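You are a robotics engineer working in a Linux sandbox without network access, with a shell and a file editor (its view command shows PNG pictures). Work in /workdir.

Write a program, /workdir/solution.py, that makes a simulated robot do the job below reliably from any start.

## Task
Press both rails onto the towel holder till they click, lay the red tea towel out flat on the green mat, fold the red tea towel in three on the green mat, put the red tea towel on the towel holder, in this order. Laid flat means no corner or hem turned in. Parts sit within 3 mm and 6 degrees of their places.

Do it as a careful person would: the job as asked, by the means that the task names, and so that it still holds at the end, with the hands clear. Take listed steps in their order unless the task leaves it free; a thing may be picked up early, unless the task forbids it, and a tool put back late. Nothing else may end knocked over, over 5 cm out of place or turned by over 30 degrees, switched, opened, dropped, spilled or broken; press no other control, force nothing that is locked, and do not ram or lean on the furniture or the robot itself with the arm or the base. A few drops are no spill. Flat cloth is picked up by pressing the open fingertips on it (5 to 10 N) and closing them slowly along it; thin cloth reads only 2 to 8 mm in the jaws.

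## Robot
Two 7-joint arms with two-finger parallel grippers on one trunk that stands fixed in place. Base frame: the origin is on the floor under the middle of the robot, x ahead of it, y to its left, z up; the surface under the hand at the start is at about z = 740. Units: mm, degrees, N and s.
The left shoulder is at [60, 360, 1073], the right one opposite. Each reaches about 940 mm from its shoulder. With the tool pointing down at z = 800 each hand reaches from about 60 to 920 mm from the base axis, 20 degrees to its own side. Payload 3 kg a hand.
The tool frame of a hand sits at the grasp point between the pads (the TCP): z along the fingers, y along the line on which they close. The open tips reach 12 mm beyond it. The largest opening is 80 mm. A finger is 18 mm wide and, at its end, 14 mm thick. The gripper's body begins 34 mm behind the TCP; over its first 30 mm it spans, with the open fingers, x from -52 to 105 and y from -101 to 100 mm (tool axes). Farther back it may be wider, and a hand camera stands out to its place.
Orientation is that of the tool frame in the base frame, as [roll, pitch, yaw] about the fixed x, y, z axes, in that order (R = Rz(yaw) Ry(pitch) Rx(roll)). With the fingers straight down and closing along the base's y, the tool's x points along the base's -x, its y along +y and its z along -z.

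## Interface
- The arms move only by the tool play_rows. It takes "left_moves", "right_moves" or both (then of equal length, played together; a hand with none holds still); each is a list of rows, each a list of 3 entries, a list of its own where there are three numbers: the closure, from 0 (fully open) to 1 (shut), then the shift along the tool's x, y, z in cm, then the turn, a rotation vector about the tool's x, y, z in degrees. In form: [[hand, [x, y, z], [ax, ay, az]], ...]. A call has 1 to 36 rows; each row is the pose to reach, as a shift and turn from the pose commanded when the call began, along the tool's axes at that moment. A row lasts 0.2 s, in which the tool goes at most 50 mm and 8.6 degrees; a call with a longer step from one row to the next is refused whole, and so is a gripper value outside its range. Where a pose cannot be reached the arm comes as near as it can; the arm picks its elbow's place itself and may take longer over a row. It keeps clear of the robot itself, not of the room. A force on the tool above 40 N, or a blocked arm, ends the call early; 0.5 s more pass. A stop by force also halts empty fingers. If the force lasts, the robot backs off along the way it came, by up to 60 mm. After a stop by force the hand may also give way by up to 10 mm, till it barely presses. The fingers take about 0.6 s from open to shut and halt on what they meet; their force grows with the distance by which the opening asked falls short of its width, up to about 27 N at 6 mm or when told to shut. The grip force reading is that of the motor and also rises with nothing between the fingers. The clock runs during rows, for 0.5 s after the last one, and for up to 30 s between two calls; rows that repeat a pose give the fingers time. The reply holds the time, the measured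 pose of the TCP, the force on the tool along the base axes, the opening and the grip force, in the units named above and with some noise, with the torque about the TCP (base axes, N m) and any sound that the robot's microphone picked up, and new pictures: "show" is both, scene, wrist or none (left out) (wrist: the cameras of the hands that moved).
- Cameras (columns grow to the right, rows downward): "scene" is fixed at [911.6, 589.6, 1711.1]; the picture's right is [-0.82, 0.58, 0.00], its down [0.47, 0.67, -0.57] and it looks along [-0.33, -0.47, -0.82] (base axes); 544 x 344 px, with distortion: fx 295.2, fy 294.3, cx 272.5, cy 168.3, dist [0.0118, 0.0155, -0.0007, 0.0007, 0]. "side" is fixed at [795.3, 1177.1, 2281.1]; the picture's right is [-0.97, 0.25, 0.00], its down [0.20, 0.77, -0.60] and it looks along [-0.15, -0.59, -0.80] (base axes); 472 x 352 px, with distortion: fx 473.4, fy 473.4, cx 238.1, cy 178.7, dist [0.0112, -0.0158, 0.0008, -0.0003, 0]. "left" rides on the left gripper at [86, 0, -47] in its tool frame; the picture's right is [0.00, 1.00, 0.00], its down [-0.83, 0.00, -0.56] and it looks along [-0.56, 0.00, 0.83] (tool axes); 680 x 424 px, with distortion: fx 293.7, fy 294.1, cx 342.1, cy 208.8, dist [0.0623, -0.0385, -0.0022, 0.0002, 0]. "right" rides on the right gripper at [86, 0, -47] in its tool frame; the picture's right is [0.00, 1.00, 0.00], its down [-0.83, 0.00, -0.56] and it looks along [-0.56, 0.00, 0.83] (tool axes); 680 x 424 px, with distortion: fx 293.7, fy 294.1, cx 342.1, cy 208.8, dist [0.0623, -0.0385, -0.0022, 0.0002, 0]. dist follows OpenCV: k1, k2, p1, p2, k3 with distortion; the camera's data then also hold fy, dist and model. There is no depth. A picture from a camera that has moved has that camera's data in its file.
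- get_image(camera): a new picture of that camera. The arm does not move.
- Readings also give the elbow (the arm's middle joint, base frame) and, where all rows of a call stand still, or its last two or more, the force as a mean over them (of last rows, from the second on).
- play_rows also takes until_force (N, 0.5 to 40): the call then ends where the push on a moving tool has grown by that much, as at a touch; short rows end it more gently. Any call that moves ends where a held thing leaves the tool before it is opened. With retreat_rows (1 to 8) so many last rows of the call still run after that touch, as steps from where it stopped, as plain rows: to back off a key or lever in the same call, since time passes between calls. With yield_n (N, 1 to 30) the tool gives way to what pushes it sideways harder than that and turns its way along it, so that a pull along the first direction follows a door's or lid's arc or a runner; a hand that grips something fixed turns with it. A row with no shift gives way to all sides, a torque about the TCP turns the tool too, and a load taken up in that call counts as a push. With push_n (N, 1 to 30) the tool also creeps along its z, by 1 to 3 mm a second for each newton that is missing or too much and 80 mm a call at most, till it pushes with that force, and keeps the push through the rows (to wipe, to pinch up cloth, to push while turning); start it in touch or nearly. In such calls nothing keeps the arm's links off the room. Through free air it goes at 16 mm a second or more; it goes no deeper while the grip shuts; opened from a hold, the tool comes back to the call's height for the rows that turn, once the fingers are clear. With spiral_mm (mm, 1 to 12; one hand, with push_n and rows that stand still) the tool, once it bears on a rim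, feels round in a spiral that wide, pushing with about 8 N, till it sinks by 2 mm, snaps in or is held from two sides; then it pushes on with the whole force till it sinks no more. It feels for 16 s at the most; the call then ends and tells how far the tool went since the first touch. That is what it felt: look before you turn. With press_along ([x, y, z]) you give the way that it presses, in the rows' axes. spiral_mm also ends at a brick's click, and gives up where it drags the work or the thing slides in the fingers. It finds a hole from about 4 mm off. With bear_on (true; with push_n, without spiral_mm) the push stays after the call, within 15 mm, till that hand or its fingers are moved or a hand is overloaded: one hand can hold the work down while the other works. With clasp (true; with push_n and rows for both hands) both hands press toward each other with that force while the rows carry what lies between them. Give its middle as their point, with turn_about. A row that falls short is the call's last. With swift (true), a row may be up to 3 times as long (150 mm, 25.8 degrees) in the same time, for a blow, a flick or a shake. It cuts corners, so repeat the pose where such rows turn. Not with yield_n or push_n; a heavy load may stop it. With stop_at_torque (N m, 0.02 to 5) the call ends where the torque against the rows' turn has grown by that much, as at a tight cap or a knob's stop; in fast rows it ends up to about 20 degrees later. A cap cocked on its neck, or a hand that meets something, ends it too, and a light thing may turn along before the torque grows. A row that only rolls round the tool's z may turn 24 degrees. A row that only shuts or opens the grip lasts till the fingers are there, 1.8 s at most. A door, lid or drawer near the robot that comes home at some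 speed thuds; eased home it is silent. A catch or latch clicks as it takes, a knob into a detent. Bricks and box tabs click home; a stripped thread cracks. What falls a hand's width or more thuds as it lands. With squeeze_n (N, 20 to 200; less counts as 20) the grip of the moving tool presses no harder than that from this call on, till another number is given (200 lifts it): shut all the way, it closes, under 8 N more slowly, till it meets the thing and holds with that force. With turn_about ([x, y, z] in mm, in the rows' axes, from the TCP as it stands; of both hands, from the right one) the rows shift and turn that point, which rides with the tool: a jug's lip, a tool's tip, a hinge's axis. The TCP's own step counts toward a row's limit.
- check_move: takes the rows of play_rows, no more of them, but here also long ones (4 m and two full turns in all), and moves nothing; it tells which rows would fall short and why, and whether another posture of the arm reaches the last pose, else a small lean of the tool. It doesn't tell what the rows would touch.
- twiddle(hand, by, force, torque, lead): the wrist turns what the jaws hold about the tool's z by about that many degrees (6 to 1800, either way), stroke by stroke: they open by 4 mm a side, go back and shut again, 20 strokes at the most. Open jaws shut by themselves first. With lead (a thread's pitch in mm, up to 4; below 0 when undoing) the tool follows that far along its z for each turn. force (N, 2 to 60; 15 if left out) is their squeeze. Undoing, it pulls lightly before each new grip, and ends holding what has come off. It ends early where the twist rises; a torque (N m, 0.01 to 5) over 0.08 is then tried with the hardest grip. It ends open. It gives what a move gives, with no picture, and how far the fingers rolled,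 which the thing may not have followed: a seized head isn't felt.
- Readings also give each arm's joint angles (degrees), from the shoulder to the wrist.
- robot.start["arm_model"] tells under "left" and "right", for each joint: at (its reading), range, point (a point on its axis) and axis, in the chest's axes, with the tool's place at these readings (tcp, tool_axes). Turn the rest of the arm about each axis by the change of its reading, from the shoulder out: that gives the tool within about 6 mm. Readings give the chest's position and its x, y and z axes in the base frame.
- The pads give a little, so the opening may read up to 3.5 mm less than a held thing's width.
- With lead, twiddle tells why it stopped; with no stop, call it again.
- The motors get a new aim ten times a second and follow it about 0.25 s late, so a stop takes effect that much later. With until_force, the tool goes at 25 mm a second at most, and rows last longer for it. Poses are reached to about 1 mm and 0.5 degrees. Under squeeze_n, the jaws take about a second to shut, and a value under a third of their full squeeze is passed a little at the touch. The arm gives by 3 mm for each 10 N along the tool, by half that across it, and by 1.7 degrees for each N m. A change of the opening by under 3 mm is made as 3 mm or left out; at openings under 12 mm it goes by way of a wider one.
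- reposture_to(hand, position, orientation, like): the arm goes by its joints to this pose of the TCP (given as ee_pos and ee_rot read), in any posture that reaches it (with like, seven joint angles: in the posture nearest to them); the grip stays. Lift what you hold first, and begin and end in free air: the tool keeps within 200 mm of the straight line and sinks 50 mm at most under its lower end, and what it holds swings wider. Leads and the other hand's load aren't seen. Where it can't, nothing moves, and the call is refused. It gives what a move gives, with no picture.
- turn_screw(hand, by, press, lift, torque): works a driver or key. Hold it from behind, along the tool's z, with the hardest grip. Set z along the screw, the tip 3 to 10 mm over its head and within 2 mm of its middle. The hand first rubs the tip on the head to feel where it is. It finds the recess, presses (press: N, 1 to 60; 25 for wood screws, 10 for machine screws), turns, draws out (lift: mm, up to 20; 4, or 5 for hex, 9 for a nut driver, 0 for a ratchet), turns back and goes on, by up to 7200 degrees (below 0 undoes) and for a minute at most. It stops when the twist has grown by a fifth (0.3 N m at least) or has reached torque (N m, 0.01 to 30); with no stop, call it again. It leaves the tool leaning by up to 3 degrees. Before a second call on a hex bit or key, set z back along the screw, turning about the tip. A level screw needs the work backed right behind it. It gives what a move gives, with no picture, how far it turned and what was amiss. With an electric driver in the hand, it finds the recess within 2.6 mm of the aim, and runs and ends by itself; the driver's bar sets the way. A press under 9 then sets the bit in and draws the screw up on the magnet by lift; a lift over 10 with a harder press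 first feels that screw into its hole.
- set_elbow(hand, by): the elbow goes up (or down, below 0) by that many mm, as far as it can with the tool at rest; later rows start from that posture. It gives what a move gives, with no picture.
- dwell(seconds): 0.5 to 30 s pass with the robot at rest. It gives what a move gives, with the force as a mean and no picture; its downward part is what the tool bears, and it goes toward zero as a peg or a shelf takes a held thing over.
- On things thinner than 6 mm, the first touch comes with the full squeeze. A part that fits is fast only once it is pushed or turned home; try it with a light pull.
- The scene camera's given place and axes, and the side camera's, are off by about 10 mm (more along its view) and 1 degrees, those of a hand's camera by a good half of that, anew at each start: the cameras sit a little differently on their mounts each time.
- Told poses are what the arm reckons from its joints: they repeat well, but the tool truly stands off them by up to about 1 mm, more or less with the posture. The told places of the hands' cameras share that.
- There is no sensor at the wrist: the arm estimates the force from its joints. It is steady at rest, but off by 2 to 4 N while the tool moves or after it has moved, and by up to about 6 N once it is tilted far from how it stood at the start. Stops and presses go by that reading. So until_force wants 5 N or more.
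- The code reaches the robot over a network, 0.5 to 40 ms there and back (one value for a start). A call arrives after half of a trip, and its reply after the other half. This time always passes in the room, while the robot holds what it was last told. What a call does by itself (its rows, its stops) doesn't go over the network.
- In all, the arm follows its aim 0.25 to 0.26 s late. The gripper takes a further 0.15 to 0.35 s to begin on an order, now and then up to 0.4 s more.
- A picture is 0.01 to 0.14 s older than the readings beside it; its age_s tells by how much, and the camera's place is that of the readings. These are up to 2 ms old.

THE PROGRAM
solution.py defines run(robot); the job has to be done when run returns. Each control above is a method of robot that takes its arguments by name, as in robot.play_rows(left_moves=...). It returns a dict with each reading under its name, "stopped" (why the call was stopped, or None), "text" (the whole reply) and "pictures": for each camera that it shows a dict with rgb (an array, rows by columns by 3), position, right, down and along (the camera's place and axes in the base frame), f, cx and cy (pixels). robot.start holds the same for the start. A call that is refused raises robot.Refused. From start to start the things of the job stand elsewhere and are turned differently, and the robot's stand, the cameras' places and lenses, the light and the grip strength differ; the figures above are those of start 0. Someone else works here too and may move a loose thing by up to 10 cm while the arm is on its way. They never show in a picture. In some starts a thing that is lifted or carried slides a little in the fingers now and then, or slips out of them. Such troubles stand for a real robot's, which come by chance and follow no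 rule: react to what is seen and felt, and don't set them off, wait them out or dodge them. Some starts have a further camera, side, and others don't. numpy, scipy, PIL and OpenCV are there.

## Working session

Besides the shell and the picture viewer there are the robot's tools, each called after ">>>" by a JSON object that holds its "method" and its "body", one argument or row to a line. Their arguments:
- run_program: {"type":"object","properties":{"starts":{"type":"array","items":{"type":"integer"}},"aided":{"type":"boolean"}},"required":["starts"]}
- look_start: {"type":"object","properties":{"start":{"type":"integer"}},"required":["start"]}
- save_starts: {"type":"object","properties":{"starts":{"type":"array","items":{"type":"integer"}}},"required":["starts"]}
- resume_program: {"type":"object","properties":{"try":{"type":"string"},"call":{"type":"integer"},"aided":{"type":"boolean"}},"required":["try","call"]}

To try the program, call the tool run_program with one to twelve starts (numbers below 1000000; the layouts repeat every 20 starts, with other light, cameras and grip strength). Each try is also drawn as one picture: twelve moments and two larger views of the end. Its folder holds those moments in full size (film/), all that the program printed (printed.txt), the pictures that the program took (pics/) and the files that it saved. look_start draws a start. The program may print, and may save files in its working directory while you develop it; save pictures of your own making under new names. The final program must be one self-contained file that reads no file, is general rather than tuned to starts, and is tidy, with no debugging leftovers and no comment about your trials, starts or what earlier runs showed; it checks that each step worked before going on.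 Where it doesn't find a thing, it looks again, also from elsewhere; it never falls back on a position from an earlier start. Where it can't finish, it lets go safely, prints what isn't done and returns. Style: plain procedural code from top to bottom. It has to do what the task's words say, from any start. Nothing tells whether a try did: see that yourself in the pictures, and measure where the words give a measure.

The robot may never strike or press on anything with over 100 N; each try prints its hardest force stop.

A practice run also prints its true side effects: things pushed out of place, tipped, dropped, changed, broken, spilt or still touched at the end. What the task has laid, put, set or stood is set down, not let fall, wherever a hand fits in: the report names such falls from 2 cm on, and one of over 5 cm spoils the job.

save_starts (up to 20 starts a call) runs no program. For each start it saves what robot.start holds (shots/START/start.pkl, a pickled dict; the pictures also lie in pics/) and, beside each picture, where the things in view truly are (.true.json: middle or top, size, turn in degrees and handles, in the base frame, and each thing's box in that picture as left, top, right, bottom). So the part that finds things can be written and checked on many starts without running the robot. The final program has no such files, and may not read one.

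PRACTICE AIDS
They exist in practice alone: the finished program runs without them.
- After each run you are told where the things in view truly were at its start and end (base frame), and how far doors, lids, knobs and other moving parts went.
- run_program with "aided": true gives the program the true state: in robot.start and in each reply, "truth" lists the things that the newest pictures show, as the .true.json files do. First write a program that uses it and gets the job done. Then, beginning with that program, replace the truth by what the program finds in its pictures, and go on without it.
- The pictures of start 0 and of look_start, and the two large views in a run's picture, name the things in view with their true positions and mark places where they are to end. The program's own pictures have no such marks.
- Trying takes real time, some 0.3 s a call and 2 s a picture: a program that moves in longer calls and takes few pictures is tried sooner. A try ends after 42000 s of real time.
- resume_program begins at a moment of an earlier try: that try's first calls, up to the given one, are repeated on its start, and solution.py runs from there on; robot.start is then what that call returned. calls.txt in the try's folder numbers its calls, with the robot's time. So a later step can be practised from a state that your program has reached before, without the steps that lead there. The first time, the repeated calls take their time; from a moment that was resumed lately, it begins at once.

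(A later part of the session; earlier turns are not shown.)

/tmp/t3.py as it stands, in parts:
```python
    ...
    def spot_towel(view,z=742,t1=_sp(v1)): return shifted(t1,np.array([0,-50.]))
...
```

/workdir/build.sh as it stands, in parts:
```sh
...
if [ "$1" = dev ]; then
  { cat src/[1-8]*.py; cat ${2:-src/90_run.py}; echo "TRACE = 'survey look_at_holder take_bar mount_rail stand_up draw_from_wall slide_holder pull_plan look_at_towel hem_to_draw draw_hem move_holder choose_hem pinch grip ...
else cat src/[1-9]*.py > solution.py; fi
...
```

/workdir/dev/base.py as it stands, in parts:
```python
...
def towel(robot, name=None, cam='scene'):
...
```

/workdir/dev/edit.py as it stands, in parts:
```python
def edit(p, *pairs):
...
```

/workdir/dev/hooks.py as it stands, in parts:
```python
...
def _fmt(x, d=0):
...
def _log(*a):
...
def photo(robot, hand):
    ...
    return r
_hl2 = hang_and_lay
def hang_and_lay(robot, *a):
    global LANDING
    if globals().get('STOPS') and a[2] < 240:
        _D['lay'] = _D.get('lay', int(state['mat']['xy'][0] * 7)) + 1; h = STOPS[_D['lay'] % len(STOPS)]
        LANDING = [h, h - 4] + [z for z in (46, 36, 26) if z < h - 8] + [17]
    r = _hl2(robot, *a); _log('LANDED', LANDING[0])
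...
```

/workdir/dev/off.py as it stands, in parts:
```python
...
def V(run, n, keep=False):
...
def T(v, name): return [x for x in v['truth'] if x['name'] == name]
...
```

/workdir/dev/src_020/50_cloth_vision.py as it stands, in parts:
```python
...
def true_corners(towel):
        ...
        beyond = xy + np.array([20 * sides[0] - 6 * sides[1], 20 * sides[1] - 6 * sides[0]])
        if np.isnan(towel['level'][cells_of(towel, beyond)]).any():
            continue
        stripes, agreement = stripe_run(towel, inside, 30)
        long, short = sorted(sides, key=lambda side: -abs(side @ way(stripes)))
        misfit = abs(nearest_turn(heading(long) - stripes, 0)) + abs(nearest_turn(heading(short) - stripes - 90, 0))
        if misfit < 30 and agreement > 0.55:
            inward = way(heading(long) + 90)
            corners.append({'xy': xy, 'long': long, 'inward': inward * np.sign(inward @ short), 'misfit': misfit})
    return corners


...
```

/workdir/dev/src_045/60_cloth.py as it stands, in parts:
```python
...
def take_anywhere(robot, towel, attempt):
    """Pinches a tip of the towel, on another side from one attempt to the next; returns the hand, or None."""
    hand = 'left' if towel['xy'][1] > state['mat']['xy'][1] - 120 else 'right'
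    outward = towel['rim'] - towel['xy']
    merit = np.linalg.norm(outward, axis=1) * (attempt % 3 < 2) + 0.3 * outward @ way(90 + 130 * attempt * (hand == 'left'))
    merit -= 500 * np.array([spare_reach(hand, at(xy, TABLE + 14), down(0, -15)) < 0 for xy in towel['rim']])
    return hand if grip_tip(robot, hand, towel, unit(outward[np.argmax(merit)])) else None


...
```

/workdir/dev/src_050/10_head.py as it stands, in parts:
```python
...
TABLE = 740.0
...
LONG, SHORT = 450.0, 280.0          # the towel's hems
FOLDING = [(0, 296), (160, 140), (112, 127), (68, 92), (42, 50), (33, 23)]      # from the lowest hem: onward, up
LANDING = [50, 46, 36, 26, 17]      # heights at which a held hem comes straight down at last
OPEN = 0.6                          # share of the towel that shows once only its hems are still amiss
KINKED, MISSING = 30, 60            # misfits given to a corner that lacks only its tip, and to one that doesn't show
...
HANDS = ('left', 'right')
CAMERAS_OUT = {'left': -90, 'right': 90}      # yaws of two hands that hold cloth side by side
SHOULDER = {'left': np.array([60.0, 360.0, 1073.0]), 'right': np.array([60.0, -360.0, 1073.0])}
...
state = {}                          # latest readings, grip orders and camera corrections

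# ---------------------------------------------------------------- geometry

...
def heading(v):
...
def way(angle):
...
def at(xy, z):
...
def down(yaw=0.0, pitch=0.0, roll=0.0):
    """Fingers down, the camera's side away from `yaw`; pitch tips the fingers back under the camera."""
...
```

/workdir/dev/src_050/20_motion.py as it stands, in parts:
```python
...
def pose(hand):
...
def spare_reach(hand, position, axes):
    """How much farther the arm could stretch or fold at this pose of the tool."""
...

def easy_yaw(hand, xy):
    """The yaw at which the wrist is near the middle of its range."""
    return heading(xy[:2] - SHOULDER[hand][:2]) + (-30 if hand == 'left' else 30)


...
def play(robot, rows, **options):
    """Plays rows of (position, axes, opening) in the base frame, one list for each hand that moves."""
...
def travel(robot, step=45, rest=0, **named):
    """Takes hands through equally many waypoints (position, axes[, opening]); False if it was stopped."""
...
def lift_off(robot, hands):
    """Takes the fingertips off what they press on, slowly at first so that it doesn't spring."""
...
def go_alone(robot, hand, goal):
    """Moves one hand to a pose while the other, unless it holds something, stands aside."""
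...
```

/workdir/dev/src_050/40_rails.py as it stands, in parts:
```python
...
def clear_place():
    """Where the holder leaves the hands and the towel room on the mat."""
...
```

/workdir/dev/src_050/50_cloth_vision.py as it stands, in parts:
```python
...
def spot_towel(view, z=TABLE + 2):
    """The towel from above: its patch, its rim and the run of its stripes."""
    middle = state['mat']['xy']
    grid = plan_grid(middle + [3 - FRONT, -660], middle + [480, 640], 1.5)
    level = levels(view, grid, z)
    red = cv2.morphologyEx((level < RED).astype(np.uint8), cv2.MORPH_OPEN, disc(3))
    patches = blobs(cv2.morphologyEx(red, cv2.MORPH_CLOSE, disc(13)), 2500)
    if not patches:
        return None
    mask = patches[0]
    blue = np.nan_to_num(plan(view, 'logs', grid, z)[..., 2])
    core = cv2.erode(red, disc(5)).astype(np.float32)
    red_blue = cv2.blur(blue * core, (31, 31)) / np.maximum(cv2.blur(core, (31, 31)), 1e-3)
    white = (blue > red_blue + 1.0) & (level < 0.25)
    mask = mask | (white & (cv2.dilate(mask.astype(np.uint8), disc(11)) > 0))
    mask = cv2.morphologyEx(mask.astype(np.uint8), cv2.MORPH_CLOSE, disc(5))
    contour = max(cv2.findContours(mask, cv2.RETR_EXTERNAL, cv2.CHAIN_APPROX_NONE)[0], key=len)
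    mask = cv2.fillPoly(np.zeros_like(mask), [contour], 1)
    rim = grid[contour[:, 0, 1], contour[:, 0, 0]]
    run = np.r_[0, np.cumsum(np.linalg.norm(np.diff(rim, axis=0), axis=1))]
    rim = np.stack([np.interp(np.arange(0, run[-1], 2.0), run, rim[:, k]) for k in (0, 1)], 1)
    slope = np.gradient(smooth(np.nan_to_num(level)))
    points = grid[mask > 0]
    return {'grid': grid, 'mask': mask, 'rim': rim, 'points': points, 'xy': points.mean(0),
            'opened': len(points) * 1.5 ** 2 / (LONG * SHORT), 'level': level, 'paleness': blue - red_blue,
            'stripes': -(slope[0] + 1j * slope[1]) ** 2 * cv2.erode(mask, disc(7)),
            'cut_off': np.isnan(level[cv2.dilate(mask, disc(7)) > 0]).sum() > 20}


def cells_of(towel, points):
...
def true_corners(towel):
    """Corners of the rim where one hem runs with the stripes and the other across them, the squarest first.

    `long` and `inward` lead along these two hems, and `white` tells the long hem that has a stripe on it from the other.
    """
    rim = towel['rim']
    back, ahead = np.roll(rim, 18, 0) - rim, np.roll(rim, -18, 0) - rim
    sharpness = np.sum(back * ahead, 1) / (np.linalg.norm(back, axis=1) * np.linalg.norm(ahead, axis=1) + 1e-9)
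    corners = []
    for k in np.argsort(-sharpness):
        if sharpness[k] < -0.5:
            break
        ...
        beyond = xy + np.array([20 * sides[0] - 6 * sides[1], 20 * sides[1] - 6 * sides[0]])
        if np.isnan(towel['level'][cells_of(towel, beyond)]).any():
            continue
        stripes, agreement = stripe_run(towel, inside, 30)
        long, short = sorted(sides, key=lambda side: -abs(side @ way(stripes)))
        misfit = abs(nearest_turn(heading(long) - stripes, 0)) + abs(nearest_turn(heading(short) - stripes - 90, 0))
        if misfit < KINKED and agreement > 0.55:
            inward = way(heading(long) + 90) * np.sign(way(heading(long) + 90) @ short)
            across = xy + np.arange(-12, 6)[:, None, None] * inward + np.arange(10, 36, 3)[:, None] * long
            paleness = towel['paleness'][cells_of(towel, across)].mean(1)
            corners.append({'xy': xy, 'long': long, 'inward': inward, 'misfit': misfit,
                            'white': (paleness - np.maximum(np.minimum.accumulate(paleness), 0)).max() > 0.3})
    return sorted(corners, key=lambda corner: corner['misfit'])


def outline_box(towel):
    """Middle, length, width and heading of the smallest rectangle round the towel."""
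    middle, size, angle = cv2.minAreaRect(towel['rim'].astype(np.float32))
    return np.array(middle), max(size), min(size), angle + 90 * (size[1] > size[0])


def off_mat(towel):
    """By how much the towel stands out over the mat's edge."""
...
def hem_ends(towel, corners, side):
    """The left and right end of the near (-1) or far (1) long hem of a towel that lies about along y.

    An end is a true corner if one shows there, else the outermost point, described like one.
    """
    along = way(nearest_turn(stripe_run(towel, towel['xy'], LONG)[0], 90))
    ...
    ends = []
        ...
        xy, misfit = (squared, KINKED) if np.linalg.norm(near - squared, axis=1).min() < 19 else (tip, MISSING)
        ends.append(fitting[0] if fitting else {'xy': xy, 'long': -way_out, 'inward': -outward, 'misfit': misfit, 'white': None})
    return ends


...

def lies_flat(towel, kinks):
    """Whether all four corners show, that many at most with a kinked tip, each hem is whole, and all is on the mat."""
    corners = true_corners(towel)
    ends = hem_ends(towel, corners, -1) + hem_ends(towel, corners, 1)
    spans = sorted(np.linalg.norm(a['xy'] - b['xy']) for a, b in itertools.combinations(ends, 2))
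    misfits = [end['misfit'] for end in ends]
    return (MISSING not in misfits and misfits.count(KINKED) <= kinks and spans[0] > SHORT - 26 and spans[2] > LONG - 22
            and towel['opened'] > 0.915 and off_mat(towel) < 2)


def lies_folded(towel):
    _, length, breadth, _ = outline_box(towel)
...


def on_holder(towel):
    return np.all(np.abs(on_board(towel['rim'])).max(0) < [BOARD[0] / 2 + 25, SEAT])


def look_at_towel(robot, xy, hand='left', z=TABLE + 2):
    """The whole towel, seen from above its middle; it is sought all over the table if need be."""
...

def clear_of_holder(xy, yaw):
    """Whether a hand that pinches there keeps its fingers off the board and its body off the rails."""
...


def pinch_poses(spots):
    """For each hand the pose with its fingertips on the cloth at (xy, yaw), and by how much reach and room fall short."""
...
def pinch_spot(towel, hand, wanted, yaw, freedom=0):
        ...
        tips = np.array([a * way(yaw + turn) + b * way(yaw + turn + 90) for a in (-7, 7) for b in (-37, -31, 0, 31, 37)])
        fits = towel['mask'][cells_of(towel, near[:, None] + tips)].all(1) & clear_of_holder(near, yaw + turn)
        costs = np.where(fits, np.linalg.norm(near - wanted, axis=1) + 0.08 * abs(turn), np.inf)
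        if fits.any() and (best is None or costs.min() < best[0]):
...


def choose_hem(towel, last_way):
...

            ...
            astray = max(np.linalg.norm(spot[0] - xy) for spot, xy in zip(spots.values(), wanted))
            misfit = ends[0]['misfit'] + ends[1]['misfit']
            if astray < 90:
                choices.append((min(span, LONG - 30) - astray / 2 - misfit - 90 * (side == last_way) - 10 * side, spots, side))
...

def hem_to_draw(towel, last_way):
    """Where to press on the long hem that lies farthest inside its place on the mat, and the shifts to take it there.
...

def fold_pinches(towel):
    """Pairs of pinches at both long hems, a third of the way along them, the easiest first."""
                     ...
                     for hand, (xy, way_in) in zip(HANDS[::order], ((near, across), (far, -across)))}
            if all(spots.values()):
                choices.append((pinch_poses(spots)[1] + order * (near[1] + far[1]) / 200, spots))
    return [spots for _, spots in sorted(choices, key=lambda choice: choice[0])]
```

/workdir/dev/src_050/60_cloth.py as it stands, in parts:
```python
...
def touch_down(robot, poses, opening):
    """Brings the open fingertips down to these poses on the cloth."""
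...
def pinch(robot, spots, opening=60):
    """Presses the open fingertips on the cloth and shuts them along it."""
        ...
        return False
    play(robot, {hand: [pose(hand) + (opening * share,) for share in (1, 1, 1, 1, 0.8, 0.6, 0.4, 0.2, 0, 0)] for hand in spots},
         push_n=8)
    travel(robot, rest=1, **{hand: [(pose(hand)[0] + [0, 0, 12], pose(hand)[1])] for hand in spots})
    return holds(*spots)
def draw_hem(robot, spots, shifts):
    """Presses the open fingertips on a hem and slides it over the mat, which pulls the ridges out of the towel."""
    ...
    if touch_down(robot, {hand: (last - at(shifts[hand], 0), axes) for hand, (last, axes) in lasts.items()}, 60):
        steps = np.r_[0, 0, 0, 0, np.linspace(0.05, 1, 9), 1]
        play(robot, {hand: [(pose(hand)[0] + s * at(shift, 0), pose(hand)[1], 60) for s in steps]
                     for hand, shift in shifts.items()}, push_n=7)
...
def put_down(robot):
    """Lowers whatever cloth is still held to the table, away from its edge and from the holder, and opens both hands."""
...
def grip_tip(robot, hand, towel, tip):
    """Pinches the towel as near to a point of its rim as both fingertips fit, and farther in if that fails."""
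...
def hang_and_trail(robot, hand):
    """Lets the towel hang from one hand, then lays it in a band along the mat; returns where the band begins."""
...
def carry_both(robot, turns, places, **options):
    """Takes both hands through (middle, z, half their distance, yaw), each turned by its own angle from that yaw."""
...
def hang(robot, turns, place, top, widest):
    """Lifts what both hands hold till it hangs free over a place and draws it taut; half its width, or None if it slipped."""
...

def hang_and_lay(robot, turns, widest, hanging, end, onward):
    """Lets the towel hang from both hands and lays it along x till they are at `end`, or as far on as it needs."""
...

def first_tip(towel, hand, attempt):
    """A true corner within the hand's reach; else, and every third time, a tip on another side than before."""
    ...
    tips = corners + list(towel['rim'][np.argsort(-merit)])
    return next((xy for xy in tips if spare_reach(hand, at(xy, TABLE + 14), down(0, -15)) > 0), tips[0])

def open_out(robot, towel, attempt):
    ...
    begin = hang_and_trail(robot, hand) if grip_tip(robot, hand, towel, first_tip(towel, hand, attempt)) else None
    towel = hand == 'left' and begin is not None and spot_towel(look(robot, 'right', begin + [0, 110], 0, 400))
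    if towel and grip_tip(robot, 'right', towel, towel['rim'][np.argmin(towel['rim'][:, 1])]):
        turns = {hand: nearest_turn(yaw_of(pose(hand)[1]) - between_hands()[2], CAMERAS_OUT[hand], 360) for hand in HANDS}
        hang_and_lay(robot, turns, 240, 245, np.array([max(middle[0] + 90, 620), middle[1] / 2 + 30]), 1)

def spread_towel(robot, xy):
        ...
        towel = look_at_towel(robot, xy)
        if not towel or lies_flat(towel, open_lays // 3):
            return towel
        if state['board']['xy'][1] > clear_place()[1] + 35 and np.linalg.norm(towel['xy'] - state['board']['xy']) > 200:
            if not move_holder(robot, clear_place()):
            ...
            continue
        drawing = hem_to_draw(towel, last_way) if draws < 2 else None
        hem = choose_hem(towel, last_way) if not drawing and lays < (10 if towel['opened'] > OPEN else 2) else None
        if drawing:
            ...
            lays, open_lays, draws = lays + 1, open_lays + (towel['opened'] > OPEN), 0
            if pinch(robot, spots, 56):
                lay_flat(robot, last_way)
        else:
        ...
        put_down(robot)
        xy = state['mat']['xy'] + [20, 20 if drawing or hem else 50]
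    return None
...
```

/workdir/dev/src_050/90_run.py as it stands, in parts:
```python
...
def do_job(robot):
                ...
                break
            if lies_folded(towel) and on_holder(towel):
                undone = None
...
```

```bash
cd /workdir; cat > dev/body_press.py <<'E'
def F(): return _fmt(np.array(state['readings']['right_contact_force'])), round(pose('right')[0][2], 1), (state['readings']['stopped'] or '')[:95]
def onto(xy, yaw, pitch, rise=4):
    axes = down(yaw, pitch); touch = at(xy, TABLE + rise) - 12 * axes[:, 2] + [0, 0, 9 * abs(axes[2, 0])]
    go_alone(robot_[0], 'right', (touch + [0, 0, 45], axes, 60))
    travel(robot_[0], right=[(touch + [0, 0, r], axes) for r in (28, 14, 5, 0)])
    return touch, axes
robot_ = []
def trial(robot):
    robot_.append(robot)
    for xy, yaw, pitch in (((356, -258), 0, -15), ((356, -258), 0, 0), ((300, -258), 0, -20), ((300, -258), 0, 15), ((560, -258), 0, -15)):
        for force in (7, 4):
            onto(np.array(xy), yaw, pitch)
            play(robot, {'right': [pose('right') + (60,)] * 12}, push_n=force)
            _log('RESULT push', xy, pitch, force, F(), np.round(state['readings']['right_joint angles']))
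            lift_off(robot, ['right'])
        touch, axes = onto(np.array(xy), yaw, pitch)
        for depth in (2, 4, 5, 6, 7):
            play(robot, {'right': [(touch - [0, 0, depth], axes, 60)] * 3})
            _log('RESULT depth', xy, pitch, depth, round(touch[2] - depth, 1), F())
        lift_off(robot, ['right'])
E
python3 dev/mk.py 050_start76 13 dev/body_press.py; grep -n "photo v1[2-4]\|move_holder" runs/050_start76/log.txt | cut -c1-120 | head; grep -n "mat\b" runs/050_start76/log.txt | head -2 | cut -c1-200
```

```text
1534 solution.py
photo v13 left call 43
33:  54.4  240   > move_holder ([469.9, -549.8])
38:  73.4  308         photo v12 right call 41 0.23 [[450, 255, 741], [496, 181, 767], [302, 305, 743], [464, 405, 754]]
41:  73.4  308   < move_holder True w 14.0 14.0
43:  76.8  320     photo v13 left call 43 0.23 [[450, 255, 741], [496, 181, 767], [302, 305, 743], [464, 405, 754]]
44:  78.4  327     photo v14 left call 45 0.23 [[450, 255, 741], [496, 181, 767], [302, 305, 743], [464, 405, 754]]
159: 256.1 2400     > move_holder ([445.1, -512.8])
167: 269.8 2449     < move_holder True w 14.0 14.0
213: 339.8 3417   > move_holder ([472.8, -557.5])
221: 357.5 3489   < move_holder True w 14.0 14.4
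```

>>> {"method": "resume_program", "body": {
  "try": "050_start76",
  "call": 43,
  "aided": true
}}

```text
start 76: the program ran to its end; ended at 214 s after 64 calls; force stops 0; side effects: none; picture: runs/051_start76/film.png
truly, at the start (base frame, mm): towel holder middle [446.0, -514.0, 754.0], turned 88.0 degrees; side rail middle [447.0, -478.0, 778.0], turned 88.0 degrees; side rail middle [444.0, -550.0, 778.0], turned 88.0 degrees; red tea towel middle [418.0, 273.0, 763.0], its own corners [[450.0, 255.0, 741.0], [496.0, 181.0, 767.0], [302.0, 305.0, 743.0], [464.0, 405.0, 754.0]], 23% lying open; green mat top [470.0, -105.0, 740.0], turned -90.0 degrees; towel holder top [446.0, -514.0, 754.0], turned 88.0 degrees
truly, at the end (base frame, mm): towel holder middle [470.0, -553.0, 754.0], turned 87.0 degrees; side rail middle [476.0, -453.0, 778.0], turned 87.0 degrees; side rail middle [465.0, -653.0, 778.0], turned 87.0 degrees; red tea towel middle [418.0, 273.0, 763.0], its own corners [[450.0, 255.0, 741.0], [496.0, 181.0, 767.0], [302.0, 305.0, 743.0], [464.0, 405.0, 754.0]], 23% lying open; green mat top [470.0, -105.0, 740.0], turned -90.0 degrees; towel holder top [470.0, -553.0, 754.0], turned 87.0 degrees
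89, in play
    reply = state['readings'] = robot.play_rows(**moves, **options)
                                ~~~~~~~~~~~~~~~^^^^^^^^^^^^^^^^^^^^
           ~~~~~~~~~~~~^^
Refused: row 1 steps farther than a row can; nothing moved
```

```bash
cd /workdir; grep "RESULT\|elbow\|unroll" runs/051_start76/log.txt | cut -c1-220; tail -5 runs/051_start76/joints.txt
```

```text
  82.2   25 ! elbow right [353.3, -258.1, 802.9] [59.0, -160.2, 1331.0] [127.0, -211.1, 1356.1]
  89.1   55 ! unroll right True [-93.0, -18.0, 134.7, 157.7, 126.2, 2.6, -81.9] [-3.5, -10.8, 2.1, 134.4, -0.2, 81.4, -1.5]
  94.5   78 ! elbow right [354.0, -258.1, 802.4] [42.8, -146.9, 1320.1] [125.9, -209.1, 1355.0]
 101.5  110 ! unroll right True [-92.7, -18.2, 134.7, 157.9, 124.3, 2.7, -79.7] [-3.6, -10.8, 2.3, 134.4, 0.0, 81.4, -1.6]
 108.8  142 RESULT push (356, -258) -15 7 ('[-0.1, 0.7, 7.5]', np.float64(754.1), '') [-72. -46. 124. 159. 124.  28. -61.]
 114.5  167 ! unroll right True [-56.9, -21.7, 103.0, 166.4, 97.4, 10.0, -47.9] [-3.9, -10.9, 2.4, 134.4, -0.1, 81.3, -1.5]
 120.0  191 ! elbow right [353.0, -258.0, 802.6] [27.9, -137.0, 1310.0] [130.8, -213.9, 1356.0]
 126.8  223 ! unroll right True [-95.6, -17.4, 137.0, 157.4, 126.3, 1.7, -82.5] [-4.1, -10.7, 2.8, 134.3, -0.3, 81.4, -1.3]
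 134.2  250 RESULT push (356, -258) -15 4 ('[1.4, 0.6, 5.9]', np.float64(754.2), '') [  8.  28.  21. 170.  30. -33.  -2.]
 141.5  279 RESULT depth (356, -258) -15 2 755.9 ('[1.5, 0.0, 0.4]', np.float64(756.2), '')
 142.7  285 RESULT depth (356, -258) -15 4 753.9 ('[-2.0, 0.9, 3.0]', np.float64(754.2), '')
 143.8  290 RESULT depth (356, -258) -15 5 752.9 ('[-1.4, 1.0, 5.6]', np.float64(754.0), '')
 144.9  296 RESULT depth (356, -258) -15 6 751.9 ('[-1.6, -0.1, 12.0]', np.float64(754.0), '')
 146.0  301 RESULT depth (356, -258) -15 7 750.9 ('[-2.9, 0.6, 20.7]', np.float64(754.0), '')
 155.1  334 RESULT push (356, -258) 0 7 ('[-1.0, 1.2, 7.9]', np.float64(752.3), '') [-102.  -27.  141.  157.   86.   16.  -44.]
 160.7  358 ! unroll right True [-49.1, -12.0, 80.8, 168.9, 43.7, 17.2, -10.6] [-3.5, -10.8, 2.2, 134.4, -0.1, 81.3, -1.2]
 167.3  384 RESULT push (356, -258) 0 4 ('[-0.8, -0.7, 4.1]', np.float64(751.9), '') [ 18.  18.  -5. 166. -20.  -4.  34.]
 173.2  406 RESULT depth (356, -258) 0 2 754.0 ('[0.7, -0.4, 1.1]', np.float64(753.9), '')
 174.3  410 RESULT depth (356, -258) 0 4 752.0 ('[0.8, -0.7, 0.3]', np.float64(752.3), '')
 175.5  415 RESULT depth (356, -258) 0 5 751.0 ('[1.2, 0.2, 5.1]', np.float64(752.1), '')
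 176.6  419 RESULT depth (356, -258) 0 6 750.0 ('[1.8, -3.2, 11.7]', np.float64(752.1), '')
 177.7  424 RESULT depth (356, -258) 0 7 749.0 ('[0.8, -0.9, 21.0]', np.float64(752.1), '')
 182.5  443 ! elbow right [325.2, -257.7, 849.9] [-89.1, -162.9, 1287.1] [-71.9, -175.2, 1306.9]
 186.9  465 RESULT push (300, -258) -20 7 ('[0.8, 0.4, 7.2]', np.float64(754.4), '') [-46. -56. 126. 168. 138.  35. -48.]
 194.9  502 ! unroll right True [-33.6, -31.1, 99.0, 173.7, 118.8, 14.1, -49.6] [-1.6, -10.7, 0.3, 134.3, -0.4, 81.5, -1.1]
 199.7  524 ! elbow right [336.0, -289.0, 899.3] [-130.0, -104.1, 1146.9] [-129.2, -104.9, 1149.1]
 203.7  543 RESULT push (300, -258) -20 4 ('[-0.4, 0.4, -0.8]', np.float64(882.6), '') [-41. -90.  89. 173.  93.  84. -35.]
 208.2  563 ! unroll right True [-39.7, -84.2, 66.2, 171.3, 69.7, 81.2, -32.3] [-5.0, -10.5, 3.7, 134.1, 0.0, 81.6, -1.5]
 212.7  581 ! elbow right [336.7, -289.5, 899.9] [-125.9, -109.9, 1170.9] [-125.9, -109.9, 1170.9]
100 r [336, -288, 896] yaw 0 tilt 7 q [-40, -92, 85, 174, 90, 86, -34] elbow [-128, -93, 1071] w 60.5
101 r [338, -288, 883] yaw 0 tilt 7 q [-41, -90, 89, 173, 93, 84, -35] elbow [-126, -91, 1074] w 60.5
102 r [338, -288, 962] yaw 0 tilt 7 q [-40, -84, 66, 171, 70, 81, -32] elbow [-131, -103, 1138] w 60.5
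104 r [337, -290, 900] yaw 0 tilt 7 q [-38, -75, 79, 174, 82, 70, -33] elbow [-126, -110, 1171] w 60.5
106 r [336, -288, 895] yaw 0 tilt 8 q [-40, -91, 85, 174, 90, 85, -34] elbow [-129, -94, 1076] w 60.5
```

```bash
cd /workdir; cat > dev/body_press.py <<'E'
def F(): return _fmt(np.array(state['readings']['right_contact_force'])), float(round(pose('right')[0][2], 1)), (state['readings']['stopped'] or '')[:195]
def onto(robot, xy, yaw):
    poses = pinch_poses({'right': (np.array(xy, float), yaw)})[0]
    touch_down(robot, poses, 60)
    return poses['right']
def trial(robot):
    for xy, yaw in (((368, -258), 0), ((381, -295), 89), ((300, -258), 0)):
        for force in (7, 4):
            onto(robot, xy, yaw)
            play(robot, {'right': [pose('right') + (60,)] * 12}, push_n=force)
            _log('RESULT push', xy, yaw, force, F(), np.round(state['readings']['right_joint angles']))
            lift_off(robot, ['right'])
        touch, axes = onto(robot, xy, yaw)
        play(robot, {'right': [(touch - [0, 0, 6], axes, 60)] * 12})
        _log('RESULT depth', xy, yaw, round(touch[2] - 6, 1), F())
        lift_off(robot, ['right'])
E
python3 dev/mk.py 050_start76 13 dev/body_press.py
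```

```text
1530 solution.py
photo v13 left call 43
```

>>> {"method": "resume_program", "body": {
  "try": "050_start76",
  "call": 43,
  "aided": true
}}

```text
start 76: the program ran to its end; ended at 146 s after 38 calls; force stops 3, the hardest at 63 N; side effects: none; picture: runs/052_start76/film.png
truly, at the start (base frame, mm): towel holder middle [446.0, -514.0, 754.0], turned 88.0 degrees; side rail middle [447.0, -478.0, 778.0], turned 88.0 degrees; side rail middle [444.0, -550.0, 778.0], turned 88.0 degrees; red tea towel middle [418.0, 273.0, 763.0], its own corners [[450.0, 255.0, 741.0], [496.0, 181.0, 767.0], [302.0, 305.0, 743.0], [464.0, 405.0, 754.0]], 23% lying open; green mat top [470.0, -105.0, 740.0], turned -90.0 degrees; towel holder top [446.0, -514.0, 754.0], turned 88.0 degrees
truly, at the end (base frame, mm): towel holder middle [470.0, -553.0, 754.0], turned 87.0 degrees; side rail middle [476.0, -453.0, 778.0], turned 87.0 degrees; side rail middle [465.0, -653.0, 778.0], turned 87.0 degrees; red tea towel middle [418.0, 273.0, 763.0], its own corners [[450.0, 255.0, 741.0], [496.0, 181.0, 767.0], [302.0, 305.0, 743.0], [464.0, 405.0, 754.0]], 23% lying open; green mat top [470.0, -105.0, 740.0], turned -90.0 degrees; towel holder top [470.0, -553.0, 754.0], turned 87.0 degrees
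```

```bash
cd /workdir; grep "RESULT\|elbow\|unroll" runs/052_start76/log.txt | cut -c1-330
```

```text
  83.7   30 RESULT push (368, -258) 0 7 ('[-2.7, -1.5, 7.5]', 753.3, '') [ -7.  18.  18. 160. -16.  14.  27.]
  91.2   55 RESULT push (368, -258) 0 4 ('[-0.5, -2.8, 4.9]', 753.5, '') [ -9.  19.  20. 160. -19.  13.  30.]
  98.7   82 RESULT depth (368, -258) 0 751.4 ('[-2.1, -0.6, 6.3]', 753.5, '')
 108.4  114 RESULT push (381, -295) 89 7 ('[-0.9, 0.7, 8.1]', 754.7, '') [-22.  22.  34. 153. -72.  39.  -9.]
 115.9  137 RESULT push (381, -295) 89 4 ('[0.5, 1.3, 3.2]', 755.0, '') [-22.  23.  35. 153. -72.  39.  -9.]
 121.4  155 RESULT depth (381, -295) 89 752.7 ('[1.0, -1.5, -0.5]', 755.2, 'stopped in row 2 (right hand): the force on the tool passed its limit at 63 N (the readings are from after the stop); the commanded pose is now the measured one')
 126.1  171 ! unroll right True [-27.9, 0.2, 46.0, 160.5, -42.9, 35.9, -31.7] [-3.9, -10.8, 2.6, 134.4, -0.1, 81.2, -1.4]
 130.9  183 RESULT push (300, -258) 0 7 ('[-0.5, -1.6, 0.1]', 754.5, 'stopped in row 5 (right hand): the force on the tool passed its limit at 42 N (the readings are from after the stop); the commanded pose is now the measured one') [  8.  14.  12. 165.  11.  20.   9.]
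 138.4  207 RESULT push (300, -258) 0 4 ('[1.3, -2.7, 6.1]', 754.4, '') [  7.  14.  13. 165.  10.  20.  10.]
 143.9  223 RESULT depth (300, -258) 0 752.4 ('[-1.6, -2.1, 0.5]', 754.7, 'stopped in row 2 (right hand): the force on the tool passed its limit at 53 N (the readings are from after the stop); the commanded pose is now the measured one')
```

```bash
cd /workdir; cat > /tmp/w.py <<'E'
exec(open('/workdir/dev/off.py').read())
rows=[]
for f in sorted(glob.glob('/workdir/runs/050_*/log.txt')+glob.glob('/workdir/runs/045_*/log.txt')):
    run=f.split('/')[-2]
    for l in open(f).read().splitlines():
        m=re.search(r'photo v(\d+) \w+ call \d+ ([\d.]+)',l)
        if m: ph=(int(m.group(1)),float(m.group(2)))
        if '< look_at_towel' in l and ph[1]>0.86:
            v=V(run,ph[0]); t=spot_towel(v); c=np.array(T(v,'red tea towel')[0]['own_corners'])[:,:2]; cs=true_corners(t)
            for e in hem_ends(t,cs,-1)+hem_ends(t,cs,1):
                k=np.argmin(np.linalg.norm(c-e['xy'],axis=1))
                band=e['xy']+np.arange(9,25)[:,None,None]*e['inward']+np.arange(25,55,3)[:,None]*e['long']
                p=t['paleness'][cells_of(t,band)].mean(1).max()
                rows.append((e['misfit'],(c[k]-e['xy'])@e['inward'],p,run,ph[0],k))
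R=np.array([r[:3] for r in rows])
for name,sel in (('true',R[:,0]<30),('kinked',R[:,0]==30),('missing',R[:,0]==60)):
    for lo,hi in ((-99,6),(6,12),(12,26),(26,99)):
        s=sel&(R[:,1]>=lo)&(R[:,1]<hi)
        if s.any(): print(name,lo,hi,s.sum(),np.round(np.percentile(R[s,2],[0,10,50,90,97,100]),2).tolist())
print([(r[3][-7:],r[4],int(r[5]),round(r[2],2)) for r in rows if r[0]<30 and r[1]<6 and r[2]>0.4])
print([(r[3][-7:],r[4],int(r[5]),round(r[1]),round(r[2],2)) for r in rows if r[0]<30 and r[1]>10 and r[2]<0.5])
E
python3 /tmp/w.py | sed 's/np.float[0-9]*//g'
```

```text
true -99 6 243 [-0.01, 0.01, 0.05, 0.48, 0.94, 1.16]
true 6 12 8 [0.33, 0.5, 1.03, 1.12, 1.13, 1.14]
true 12 26 60 [0.03, 0.35, 1.09, 1.16, 1.19, 1.22]
true 26 99 1 [1.07, 1.07, 1.07, 1.07, 1.07, 1.07]
kinked -99 6 5 [0.17, 0.28, 0.78, 1.18, 1.21, 1.22]
kinked 6 12 1 [0.53, 0.53, 0.53, 0.53, 0.53, 0.53]
kinked 12 26 10 [0.04, 0.05, 0.5, 1.16, 1.3, 1.35]
kinked 26 99 4 [0.42, 0.42, 0.67, 1.03, 1.06, 1.08]
missing -99 6 1 [0.55, 0.55, 0.55, 0.55, 0.55, 0.55]
missing 6 12 2 [0.88, 0.91, 0.99, 1.07, 1.08, 1.09]
missing 12 26 4 [0.01, 0.02, 0.07, 0.8, 1.01, 1.1]
missing 26 99 1 [0.03, 0.03, 0.03, 0.03, 0.03, 0.03]
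[('start41', 44, 3, (0.43)), ('start42', 41, 3, (0.78)), ('start46', 54, 2, (0.5)), ('start46', 59, 0, (0.47)), ('start49', 61, 2, (0.9)), ('start53', 27, 2, (0.48)), ('start59', 28, 2, (0.48)), ('start61', 20, 1, (0.86)), ('start61', 21, 2, (0.41)), ('start61', 25, 1, (1.0)), ('start61', 29, 2, (0.57)), ('start61', 35, 1, (1.12)), ('start61', 58, 3, (1.14)), ('start61', 60, 1, (1.16)), ('start63', 31, 1, (1.08)), ('start63', 43, 2, (0.51)), ('start63', 58, 2, (0.43)), ('start65', 25, 2, (0.88)), ('start65', 26, 2, (0.65)), ('start65', 29, 1, (0.48)), ('start65', 29, 2, (0.67)), ('start65', 30, 2, (0.59)), ('start68', 20, 2, (0.62)), ('start71', 24, 3, (0.95)), ('start72', 50, 1, (0.63)), ('start74', 25, 2, (0.45)), ('start74', 26, 2, (0.44)), ('start74', 52, 0, (0.98)), ('start74', 59, 0, (0.72)), ('start76', 21, 2, (1.09)), ('start76', 21, 1, (0.76)), ('start76', 41, 2, (0.54))]
[('start40', 62, 2, 20, (0.22)), ('start61', 25, 3, 15, (0.14)), ('start61', 29, 3, 12, (0.35)), ('start63', 53, 1, 14, (0.1)), ('start68', 19, 1, 17, (0.35)), ('start68', 54, 3, 18, (0.05)), ('start74', 29, 3, 19, (0.42)), ('start74', 59, 3, 18, (0.03)), ('start76', 46, 3, 15, (0.44))]
```

```bash
cd /workdir; cat dev/edit.py; cat > /tmp/e.py <<'E'
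exec(open('dev/edit.py').read())
edit('src/10_head.py',
 ("LANDING = [50, 46, 36, 26, 17]      # heights at which a held hem comes straight down at last\n",
  "LANDING = [(-30, 59), (-56, 26), (-60, 19), (0, 19)]        # of a held hem, from its last place: onward, up\n"
  "CRAMPED = 385.0                     # nearer to its shoulder than this a hand doesn't press\n"),
 ("# ---------------------------------------------------------------- geometry", "# ---------------------------------------------------------------- geometry"))
edit('src/20_motion.py',
 ("def easy_yaw(hand, xy):", '''def may_press(hand, xy):
    return np.linalg.norm(xy - SHOULDER[hand][:2], axis=-1) > CRAMPED


def easy_yaw(hand, xy):'''))
edit('src/50_cloth_vision.py',
 ("`long` and `inward` lead along these two hems, and `white` tells the long hem that has a stripe on it from the other.",
  "`long` and `inward` lead along these two hems."),
 (("            across = xy + np.arange(-12, 6)", "    return sorted(corners, key=lambda corner: corner['misfit'])"),
  "            corners.append({'xy': xy, 'long': long, 'inward': inward, 'misfit': misfit})\n"),
 ("def outline_box(towel):", '''def is_whole(towel, end):
    """Whether the long hem shows at this end; turned under, it leaves a stripe too near the rim."""
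    band = end['xy'] + np.arange(9, 25)[:, None, None] * end['inward'] + np.arange(25, 55, 3)[:, None] * end['long']
    return end['misfit'] < MISSING and towel['paleness'][cells_of(towel, band)].mean(1).max() < 0.5


def outline_box(towel):'''),
 (", 'misfit': misfit, 'white': None})", ", 'misfit': misfit})"),
 (("def lies_flat(towel, kinks):", "def lies_folded(towel):"), '''def lies_flat(towel, kinks):
    """Whether all four corners show, that many at most with a kinked tip, and each hem is whole."""
    corners = true_corners(towel)
    ends = hem_ends(towel, corners, -1) + hem_ends(towel, corners, 1)
    spans = sorted(np.linalg.norm(a['xy'] - b['xy']) for a, b in itertools.combinations(ends, 2))
    return (all(is_whole(towel, end) for end in ends) and sum(end['misfit'] == KINKED for end in ends) <= kinks
            and spans[0] > SHORT - 20 and spans[2] > LONG - 22 and towel['opened'] > 0.915)


'''),
 ("        fits = towel['mask'][cells_of(towel, near[:, None] + tips)].all(1) & clear_of_holder(near, yaw + turn)\n",
  "        fits = towel['mask'][cells_of(towel, near[:, None] + tips)].all(1) & clear_of_holder(near, yaw + turn) & may_press(hand, near)\n"),
 ("            misfit = ends[0]['misfit'] + ends[1]['misfit']\n",
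  "            misfit = sum(end['misfit'] + 20 * (not is_whole(towel, end)) for end in ends)\n"),
 (("def hem_to_draw(towel, last_way):", "def fold_pinches(towel):"), '''def hem_to_draw(towel, middle, last_way):
    """Where to press on the long hem that lies farthest inside its place round a middle, and the shifts to take it there.

    Pressing would fix a hem that is turned under, so only a whole one counts.
    """
    yaw, corners, choices = state['mat']['yaw'], true_corners(towel), []
    for side in (-1, 1):
        ends = hem_ends(towel, corners, side)
        hem = ends[0]['xy'] - ends[1]['xy']
        if np.linalg.norm(hem) > LONG - 25 and abs(heading(hem) - 90) < 20 and all(is_whole(towel, end) for end in ends):
            place = middle + side * (SHORT / 2 + 4) * way(yaw)
            shifts = {hand: place + out * np.linalg.norm(hem) / 2 * way(yaw + 90) - end['xy']
                      for hand, end, out in zip(HANDS, ends, (1, -1))}
            spots = {hand: (end['xy'] + 62 * end['long'] + 12 * end['inward'], heading(hem) - 90) for hand, end in zip(HANDS, ends)}
            room = side * np.mean([shift[0] for shift in shifts.values()])
            if room > 8 and towel['opened'] > OPEN:
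                choices.append((room + 60 * (side == -last_way), spots, shifts))
    return max(choices, key=lambda choice: choice[0])[1:] if choices else None


'''),
 ("""            if all(spots.values()):
                choices.append((pinch_poses(spots)[1] + order""",
  """            if all(spot and abs((spot[0] - third) @ way(angle)) < 8 for spot in spots.values()):
                choices.append((pinch_poses(spots)[1] + order"""),
 (("def lies_folded(towel):", "def on_holder(towel):"), '''def lies_folded(towel, give=0):
    """Whether the outline is that of a third of the towel, give or take that much more for an end that was held."""
    _, length, breadth, _ = outline_box(towel)
    return (SHORT - 22 - give < length < SHORT + 22 and LONG / 3 - 18 < breadth < LONG / 3 + 25
            and towel['opened'] * LONG * SHORT > 0.85 * (length - give) * breadth)


'''),
 ("def clear_of_holder(xy, yaw):", '''def work_place():
    """Where the towel is spread: on the mat, or farther out if the hands would be cramped at its near hem."""
    return np.array([max(state['mat']['xy'][0], 565), state['mat']['xy'][1]])


def clear_of_holder(xy, yaw):'''))
edit('src/60_cloth.py',
 (("    play(robot, {hand: [pose(hand) + (opening * share,)", "    travel(robot, rest=1, **{hand: [(pose(hand)[0] + [0, 0, 12]"),
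  '''    for shares in ((1, 1, 1, 1, 0.8, 0.6, 0.4, 0.2, 0, 0), (0, 0, 0)):
        if play(robot, {hand: [pose(hand) + (opening * share,) for share in shares] for hand in spots}, push_n=8):
            break
'''),
 ("        steps = np.r_[0, 0, 0, 0, np.linspace(0.05, 1, 9), 1]\n",
  "        longest = max(np.linalg.norm(shift) for shift in shifts.values())\n"
  "        steps = np.r_[0, 0, 0, np.linspace(0, 1, 6 + int(longest / 14))]\n"),
 (("def hang_and_lay(robot", "def first_tip(towel"), '''def hang_and_lay(robot, turns, widest, hanging, onward):
    """Lets the towel hang from both hands and lays it across the work place, along x or against it.

    The hands come down backward, which makes the flap beyond their pinches fall outward, and then draw the slack out.
    """
    end = work_place() + [onward * SHORT / 2, 0]
    half = hang(robot, turns, end - [onward * (hanging + 50), 0], TABLE + hanging + 55, widest)
    landing = [(end + [onward * along, 0], TABLE + height, half, 0) for along, height in LANDING]
    return bool(half) and carry_both(robot, turns, landing[:1], step=35) and carry_both(robot, turns, landing[1:], step=12)


def lay_flat(robot, onward):
    """Lays the towel down from the long hem whose corners the hands hold."""
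    hang_and_lay(robot, CAMERAS_OUT, LONG / 2 - 8, 225, onward)


'''),
 ("    return next((xy for xy in tips if spare_reach(hand, at(xy, TABLE + 14), down(0, -15)) > 0), tips[0])",
  "    return next((xy for xy in tips if spare_reach(hand, at(xy, TABLE + 14), down(0, -15)) > 0 and may_press(hand, xy)), None)"),
 (("    middle = state['mat']['xy']\n    hand = 'left' if towel['xy'][1]", "    towel = hand == 'left' and begin"),
  '''    hand = 'left' if towel['xy'][1] > state['mat']['xy'][1] - 120 else 'right'
    if first_tip(towel, hand, attempt) is None:
        hand = HANDS[hand == 'left']
    tip = first_tip(towel, hand, attempt)
    begin = hang_and_trail(robot, hand) if tip is not None and grip_tip(robot, hand, towel, tip) else None
'''),
 ("hang_and_lay(robot, turns, 240, 245, np.array([max(middle[0] + 90, 620), middle[1] / 2 + 30]), 1)", "hang_and_lay(robot, turns, 240, 245, 1)"),
 (("        if not towel or lies_flat(towel, open_lays // 3):", "        if state['board']['xy'][1] > clear_place()"),
  '''        flat = towel and lies_flat(towel, open_lays // 3)
        if not towel or flat and off_mat(towel) < 2:
            return towel
'''),
 ("        drawing = hem_to_draw(towel, last_way) if draws < 2 else None\n",
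  "        drawing = hem_to_draw(towel, state['mat']['xy'] if flat else work_place(), last_way) if draws < 2 + 2 * flat else None\n"),
 ("lays < (10 if towel['opened'] > OPEN else 2)", "lays < (8 if towel['opened'] > OPEN else 2)"),
 ("        xy = state['mat']['xy'] + [20, 20 if drawing or hem else 50]", "        xy = (state['mat']['xy'] if flat and drawing else work_place()) + [20, 20]"),
 ("            if pinch(robot, spots, 56):\n                lay_flat(robot, last_way)", "            if pinch(robot, spots, 56):\n                lay_flat(robot, last_way)"))
edit('src/90_run.py', ("            if lies_folded(towel) and on_holder(towel):", "            if lies_folded(towel, 25) and on_holder(towel):"))
E
python3 /tmp/e.py; ./build.sh; sed -n '/^def spread_towel/,/^def fold_towel/p' src/60_cloth.py
```

```text
def edit(p, *pairs):
    s=open('/workdir/src/'+p).read()
    for a,b in pairs:
        if isinstance(a,tuple):
            i=s.index(a[0]); j=s.index(a[1],i) if a[1] else len(s); s=s[:i]+b+s[j:]
        else:
            assert s.count(a)==1,(p,a); s=s.replace(a,b)
    open('/workdir/src/'+p,'w').write(s)
1490 solution.py
def spread_towel(robot, xy):
    """Works the towel till it lies flat on the mat; returns how it lies then."""
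    last_way, attempts, lays, open_lays, draws = 0, 0, 0, 0, 0
    for _ in range(40):
        towel = look_at_towel(robot, xy)
        if not towel or lies_flat(towel, open_lays // 3):
            return towel
        if state['board']['xy'][1] > clear_place()[1] + 35 and np.linalg.norm(towel['xy'] - state['board']['xy']) > 200:
            if not move_holder(robot, clear_place()):
                break
            continue
        drawing = hem_to_draw(towel, last_way) if draws < 2 else None
        hem = choose_hem(towel, last_way) if not drawing and lays < (10 if towel['opened'] > OPEN else 2) else None
        if drawing:
            draw_hem(robot, *drawing)
            draws += 1
        elif hem:
            spots, last_way = hem
            lays, open_lays, draws = lays + 1, open_lays + (towel['opened'] > OPEN), 0
            if pinch(robot, spots, 56):
                lay_flat(robot, last_way)
        else:
            open_out(robot, towel, attempts)
            last_way, attempts, lays, draws = 0, attempts + 1, 0, 0
        put_down(robot)
        xy = state['mat']['xy'] + [20, 20 if drawing or hem else 50]
    return None


def fold_towel(robot, towel, attempt):Traceback (most recent call last):
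  File "/tmp/e.py", line 2, in <module>
    edit('src/10_head.py',
    ~~~~^^^^^^^^^^^^^^^^^^
     ("LANDING = [50, 46, 36, 26, 17]      # heights at which a held hem comes straight down at last\n",
     ^^^^^^^^^^^^^^^^^^^^^^^^^^^^^^^^^^^^^^^^^^^^^^^^^^^^^^^^^^^^^^^^^^^^^^^^^^^^^^^^^^^^^^^^^^^^^^^^^^^
      "LANDING = [(-30, 59), (-56, 26), (-60, 19), (0, 19)]        # of a held hem, from its last place: onward, up\n"
      ^^^^^^^^^^^^^^^^^^^^^^^^^^^^^^^^^^^^^^^^^^^^^^^^^^^^^^^^^^^^^^^^^^^^^^^^^^^^^^^^^^^^^^^^^^^^^^^^^^^^^^^^^^^^^^^^
      "CRAMPED = 385.0                     # nearer to its shoulder than this a hand doesn't press\n"),
      ^^^^^^^^^^^^^^^^^^^^^^^^^^^^^^^^^^^^^^^^^^^^^^^^^^^^^^^^^^^^^^^^^^^^^^^^^^^^^^^^^^^^^^^^^^^^^^^^^
     ("# ---------------------------------------------------------------- geometry", "# ---------------------------------------------------------------- geometry"))
     ^^^^^^^^^^^^^^^^^^^^^^^^^^^^^^^^^^^^^^^^^^^^^^^^^^^^^^^^^^^^^^^^^^^^^^^^^^^^^^^^^^^^^^^^^^^^^^^^^^^^^^^^^^^^^^^^^^^^^^^^^^^^^^^^^^^^^^^^^^^^^^^^^^^^^^^^^^^^^^^
  File "<string>", line 2, in edit
FileNotFoundError: [Errno 2] No such file or directory: '/workdir/src/src/10_head.py'
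```

```bash
cd /workdir; sed -i "s#edit('src/#edit('#; s#\[0\], 565)#[0], 575)#" /tmp/e.py; python3 /tmp/e.py; ./build.sh; sed -n '/^def open_out/,/^def fold_towel/p' src/60_cloth.py; python3 - <<'E'
s=open('/workdir/dev/hooks.py').read()
i=s.index("_hl2 = hang_and_lay")
s=s[:i]+'''_hl2 = hang_and_lay
def hang_and_lay(robot, *a):
    r = _hl2(robot, *a)
    if a[1] < 240 and globals().get('CLOSE', True): photo(robot, 'left'); photo(robot, 'right')
    return r
'''
open('/workdir/dev/hooks.py','w').write(s)
E
cat dev/body_lay.py
```

```text
1501 solution.py
def open_out(robot, towel, attempt):
    """Works toward a lie in which a long hem shows.

    Hung by any part and trailed, the towel ends in a corner. Held there too, it hangs folded on the line between
    the hands, and laid down like that it shows other corners with their hems.
    """
    hand = 'left' if towel['xy'][1] > state['mat']['xy'][1] - 120 else 'right'
    if first_tip(towel, hand, attempt) is None:
        hand = HANDS[hand == 'left']
    tip = first_tip(towel, hand, attempt)
    begin = hang_and_trail(robot, hand) if tip is not None and grip_tip(robot, hand, towel, tip) else None
    towel = hand == 'left' and begin is not None and spot_towel(look(robot, 'right', begin + [0, 110], 0, 400))
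    if towel and grip_tip(robot, 'right', towel, towel['rim'][np.argmin(towel['rim'][:, 1])]):
        turns = {hand: nearest_turn(yaw_of(pose(hand)[1]) - between_hands()[2], CAMERAS_OUT[hand], 360) for hand in HANDS}
        hang_and_lay(robot, turns, 240, 245, 1)


def spread_towel(robot, xy):
    """Works the towel till it lies flat on the mat; returns how it lies then."""
    last_way, attempts, lays, open_lays, draws = 0, 0, 0, 0, 0
    for _ in range(40):
        towel = look_at_towel(robot, xy)
        flat = towel and lies_flat(towel, open_lays // 3)
        if not towel or flat and off_mat(towel) < 2:
            return towel
        if state['board']['xy'][1] > clear_place()[1] + 35 and np.linalg.norm(towel['xy'] - state['board']['xy']) > 200:
            if not move_holder(robot, clear_place()):
                break
            continue
        drawing = hem_to_draw(towel, state['mat']['xy'] if flat else work_place(), last_way) if draws < 2 + 2 * flat else None
        hem = choose_hem(towel, last_way) if not drawing and lays < (8 if towel['opened'] > OPEN else 2) else None
        if drawing:
            draw_hem(robot, *drawing)
            draws += 1
        elif hem:
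            spots, last_way = hem
            lays, open_lays, draws = lays + 1, open_lays + (towel['opened'] > OPEN), 0
            if pinch(robot, spots, 56):
                lay_flat(robot, last_way)
        else:
            open_out(robot, towel, attempts)
            last_way, attempts, lays, draws = 0, attempts + 1, 0, 0
        put_down(robot)
        xy = (state['mat']['xy'] if flat and drawing else work_place()) + [20, 20]
    return None


def fold_towel(robot, towel, attempt):
def lay_flat(robot, onward, force, extra):
    middle = state['mat']['xy']
    if hang_and_lay(robot, CAMERAS_OUT, LONG / 2 - 8, 225, np.array([max(middle[0] + onward * 80, 375), middle[1]]), onward):
        here = {hand: pose(hand) for hand in HANDS}
        steps = [(0, 0)] * 4 + [(28 * s, 56 * s) for s in (0.25, 0.5, 0.75, 1)] + [(28 + extra * s, 56) for s in (0.33, 0.67, 1, 1)]
        play(robot, {hand: [(position + [onward * shift, 0, 0], axes, width) for shift, width in steps] for hand, (position, axes) in here.items()}, push_n=force)
        photo(robot, 'left'); photo(robot, 'right')
        lift_off(robot, HANDS)
def trial(robot):
    global LANDING
    towel = look_at_towel(robot, np.array([632., -110]))
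    for side, back, d, force, extra in ((1, 14, 41, 6, 12), (-1, 14, 41, 6, 12), (1, 7, 41, 6, 12), (-1, 7, 41, 6, 12), (1, 10, 47, 5, 20), (-1, 10, 47, 5, 20)):
        LANDING = [(back, 62), (back, 57), (0.93 * back, 48), (0.64 * back, 36), (0.3 * back, 24), (0, 17)]
        spots = {hand: (end['xy'] + 10 * end['long'] + d * end['inward'], heading(end['long'])) for hand, end in zip(HANDS, hem_ends(towel, true_corners(towel), side))}
        if pinch(robot, spots, 56): lay_flat(robot, side, force, extra)
        put_down(robot)
        towel = look_at_towel(robot, np.array([632., -110]))
        _log('FLAT', d, lies_flat(towel, 0), off_mat(towel), towel['opened'], len(true_corners(towel)))
```

```bash
cd /workdir; cat > dev/body_lay.py <<'E'
def trial(robot):
    xy = work_place() + [20, 20]
    towel = look_at_towel(robot, xy)
    for side in (1, -1, 1, -1):
        spots = {hand: (end['xy'] + 10 * end['long'] + 41 * end['inward'], heading(end['long'])) for hand, end in zip(HANDS, hem_ends(towel, true_corners(towel), side))}
        if pinch(robot, spots, 56): lay_flat(robot, side)
        put_down(robot)
        towel = look_at_towel(robot, xy)
        drawing = hem_to_draw(towel, work_place(), side)
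        if drawing:
            draw_hem(robot, *drawing)
            towel = look_at_towel(robot, xy)
        _log('FLAT', side, lies_flat(towel, 0), off_mat(towel), towel['opened'], len(true_corners(towel)))
E
python3 dev/mk.py 016_start14 04 dev/body_lay.py
```

```text
1534 solution.py
photo v04 left call 115
```

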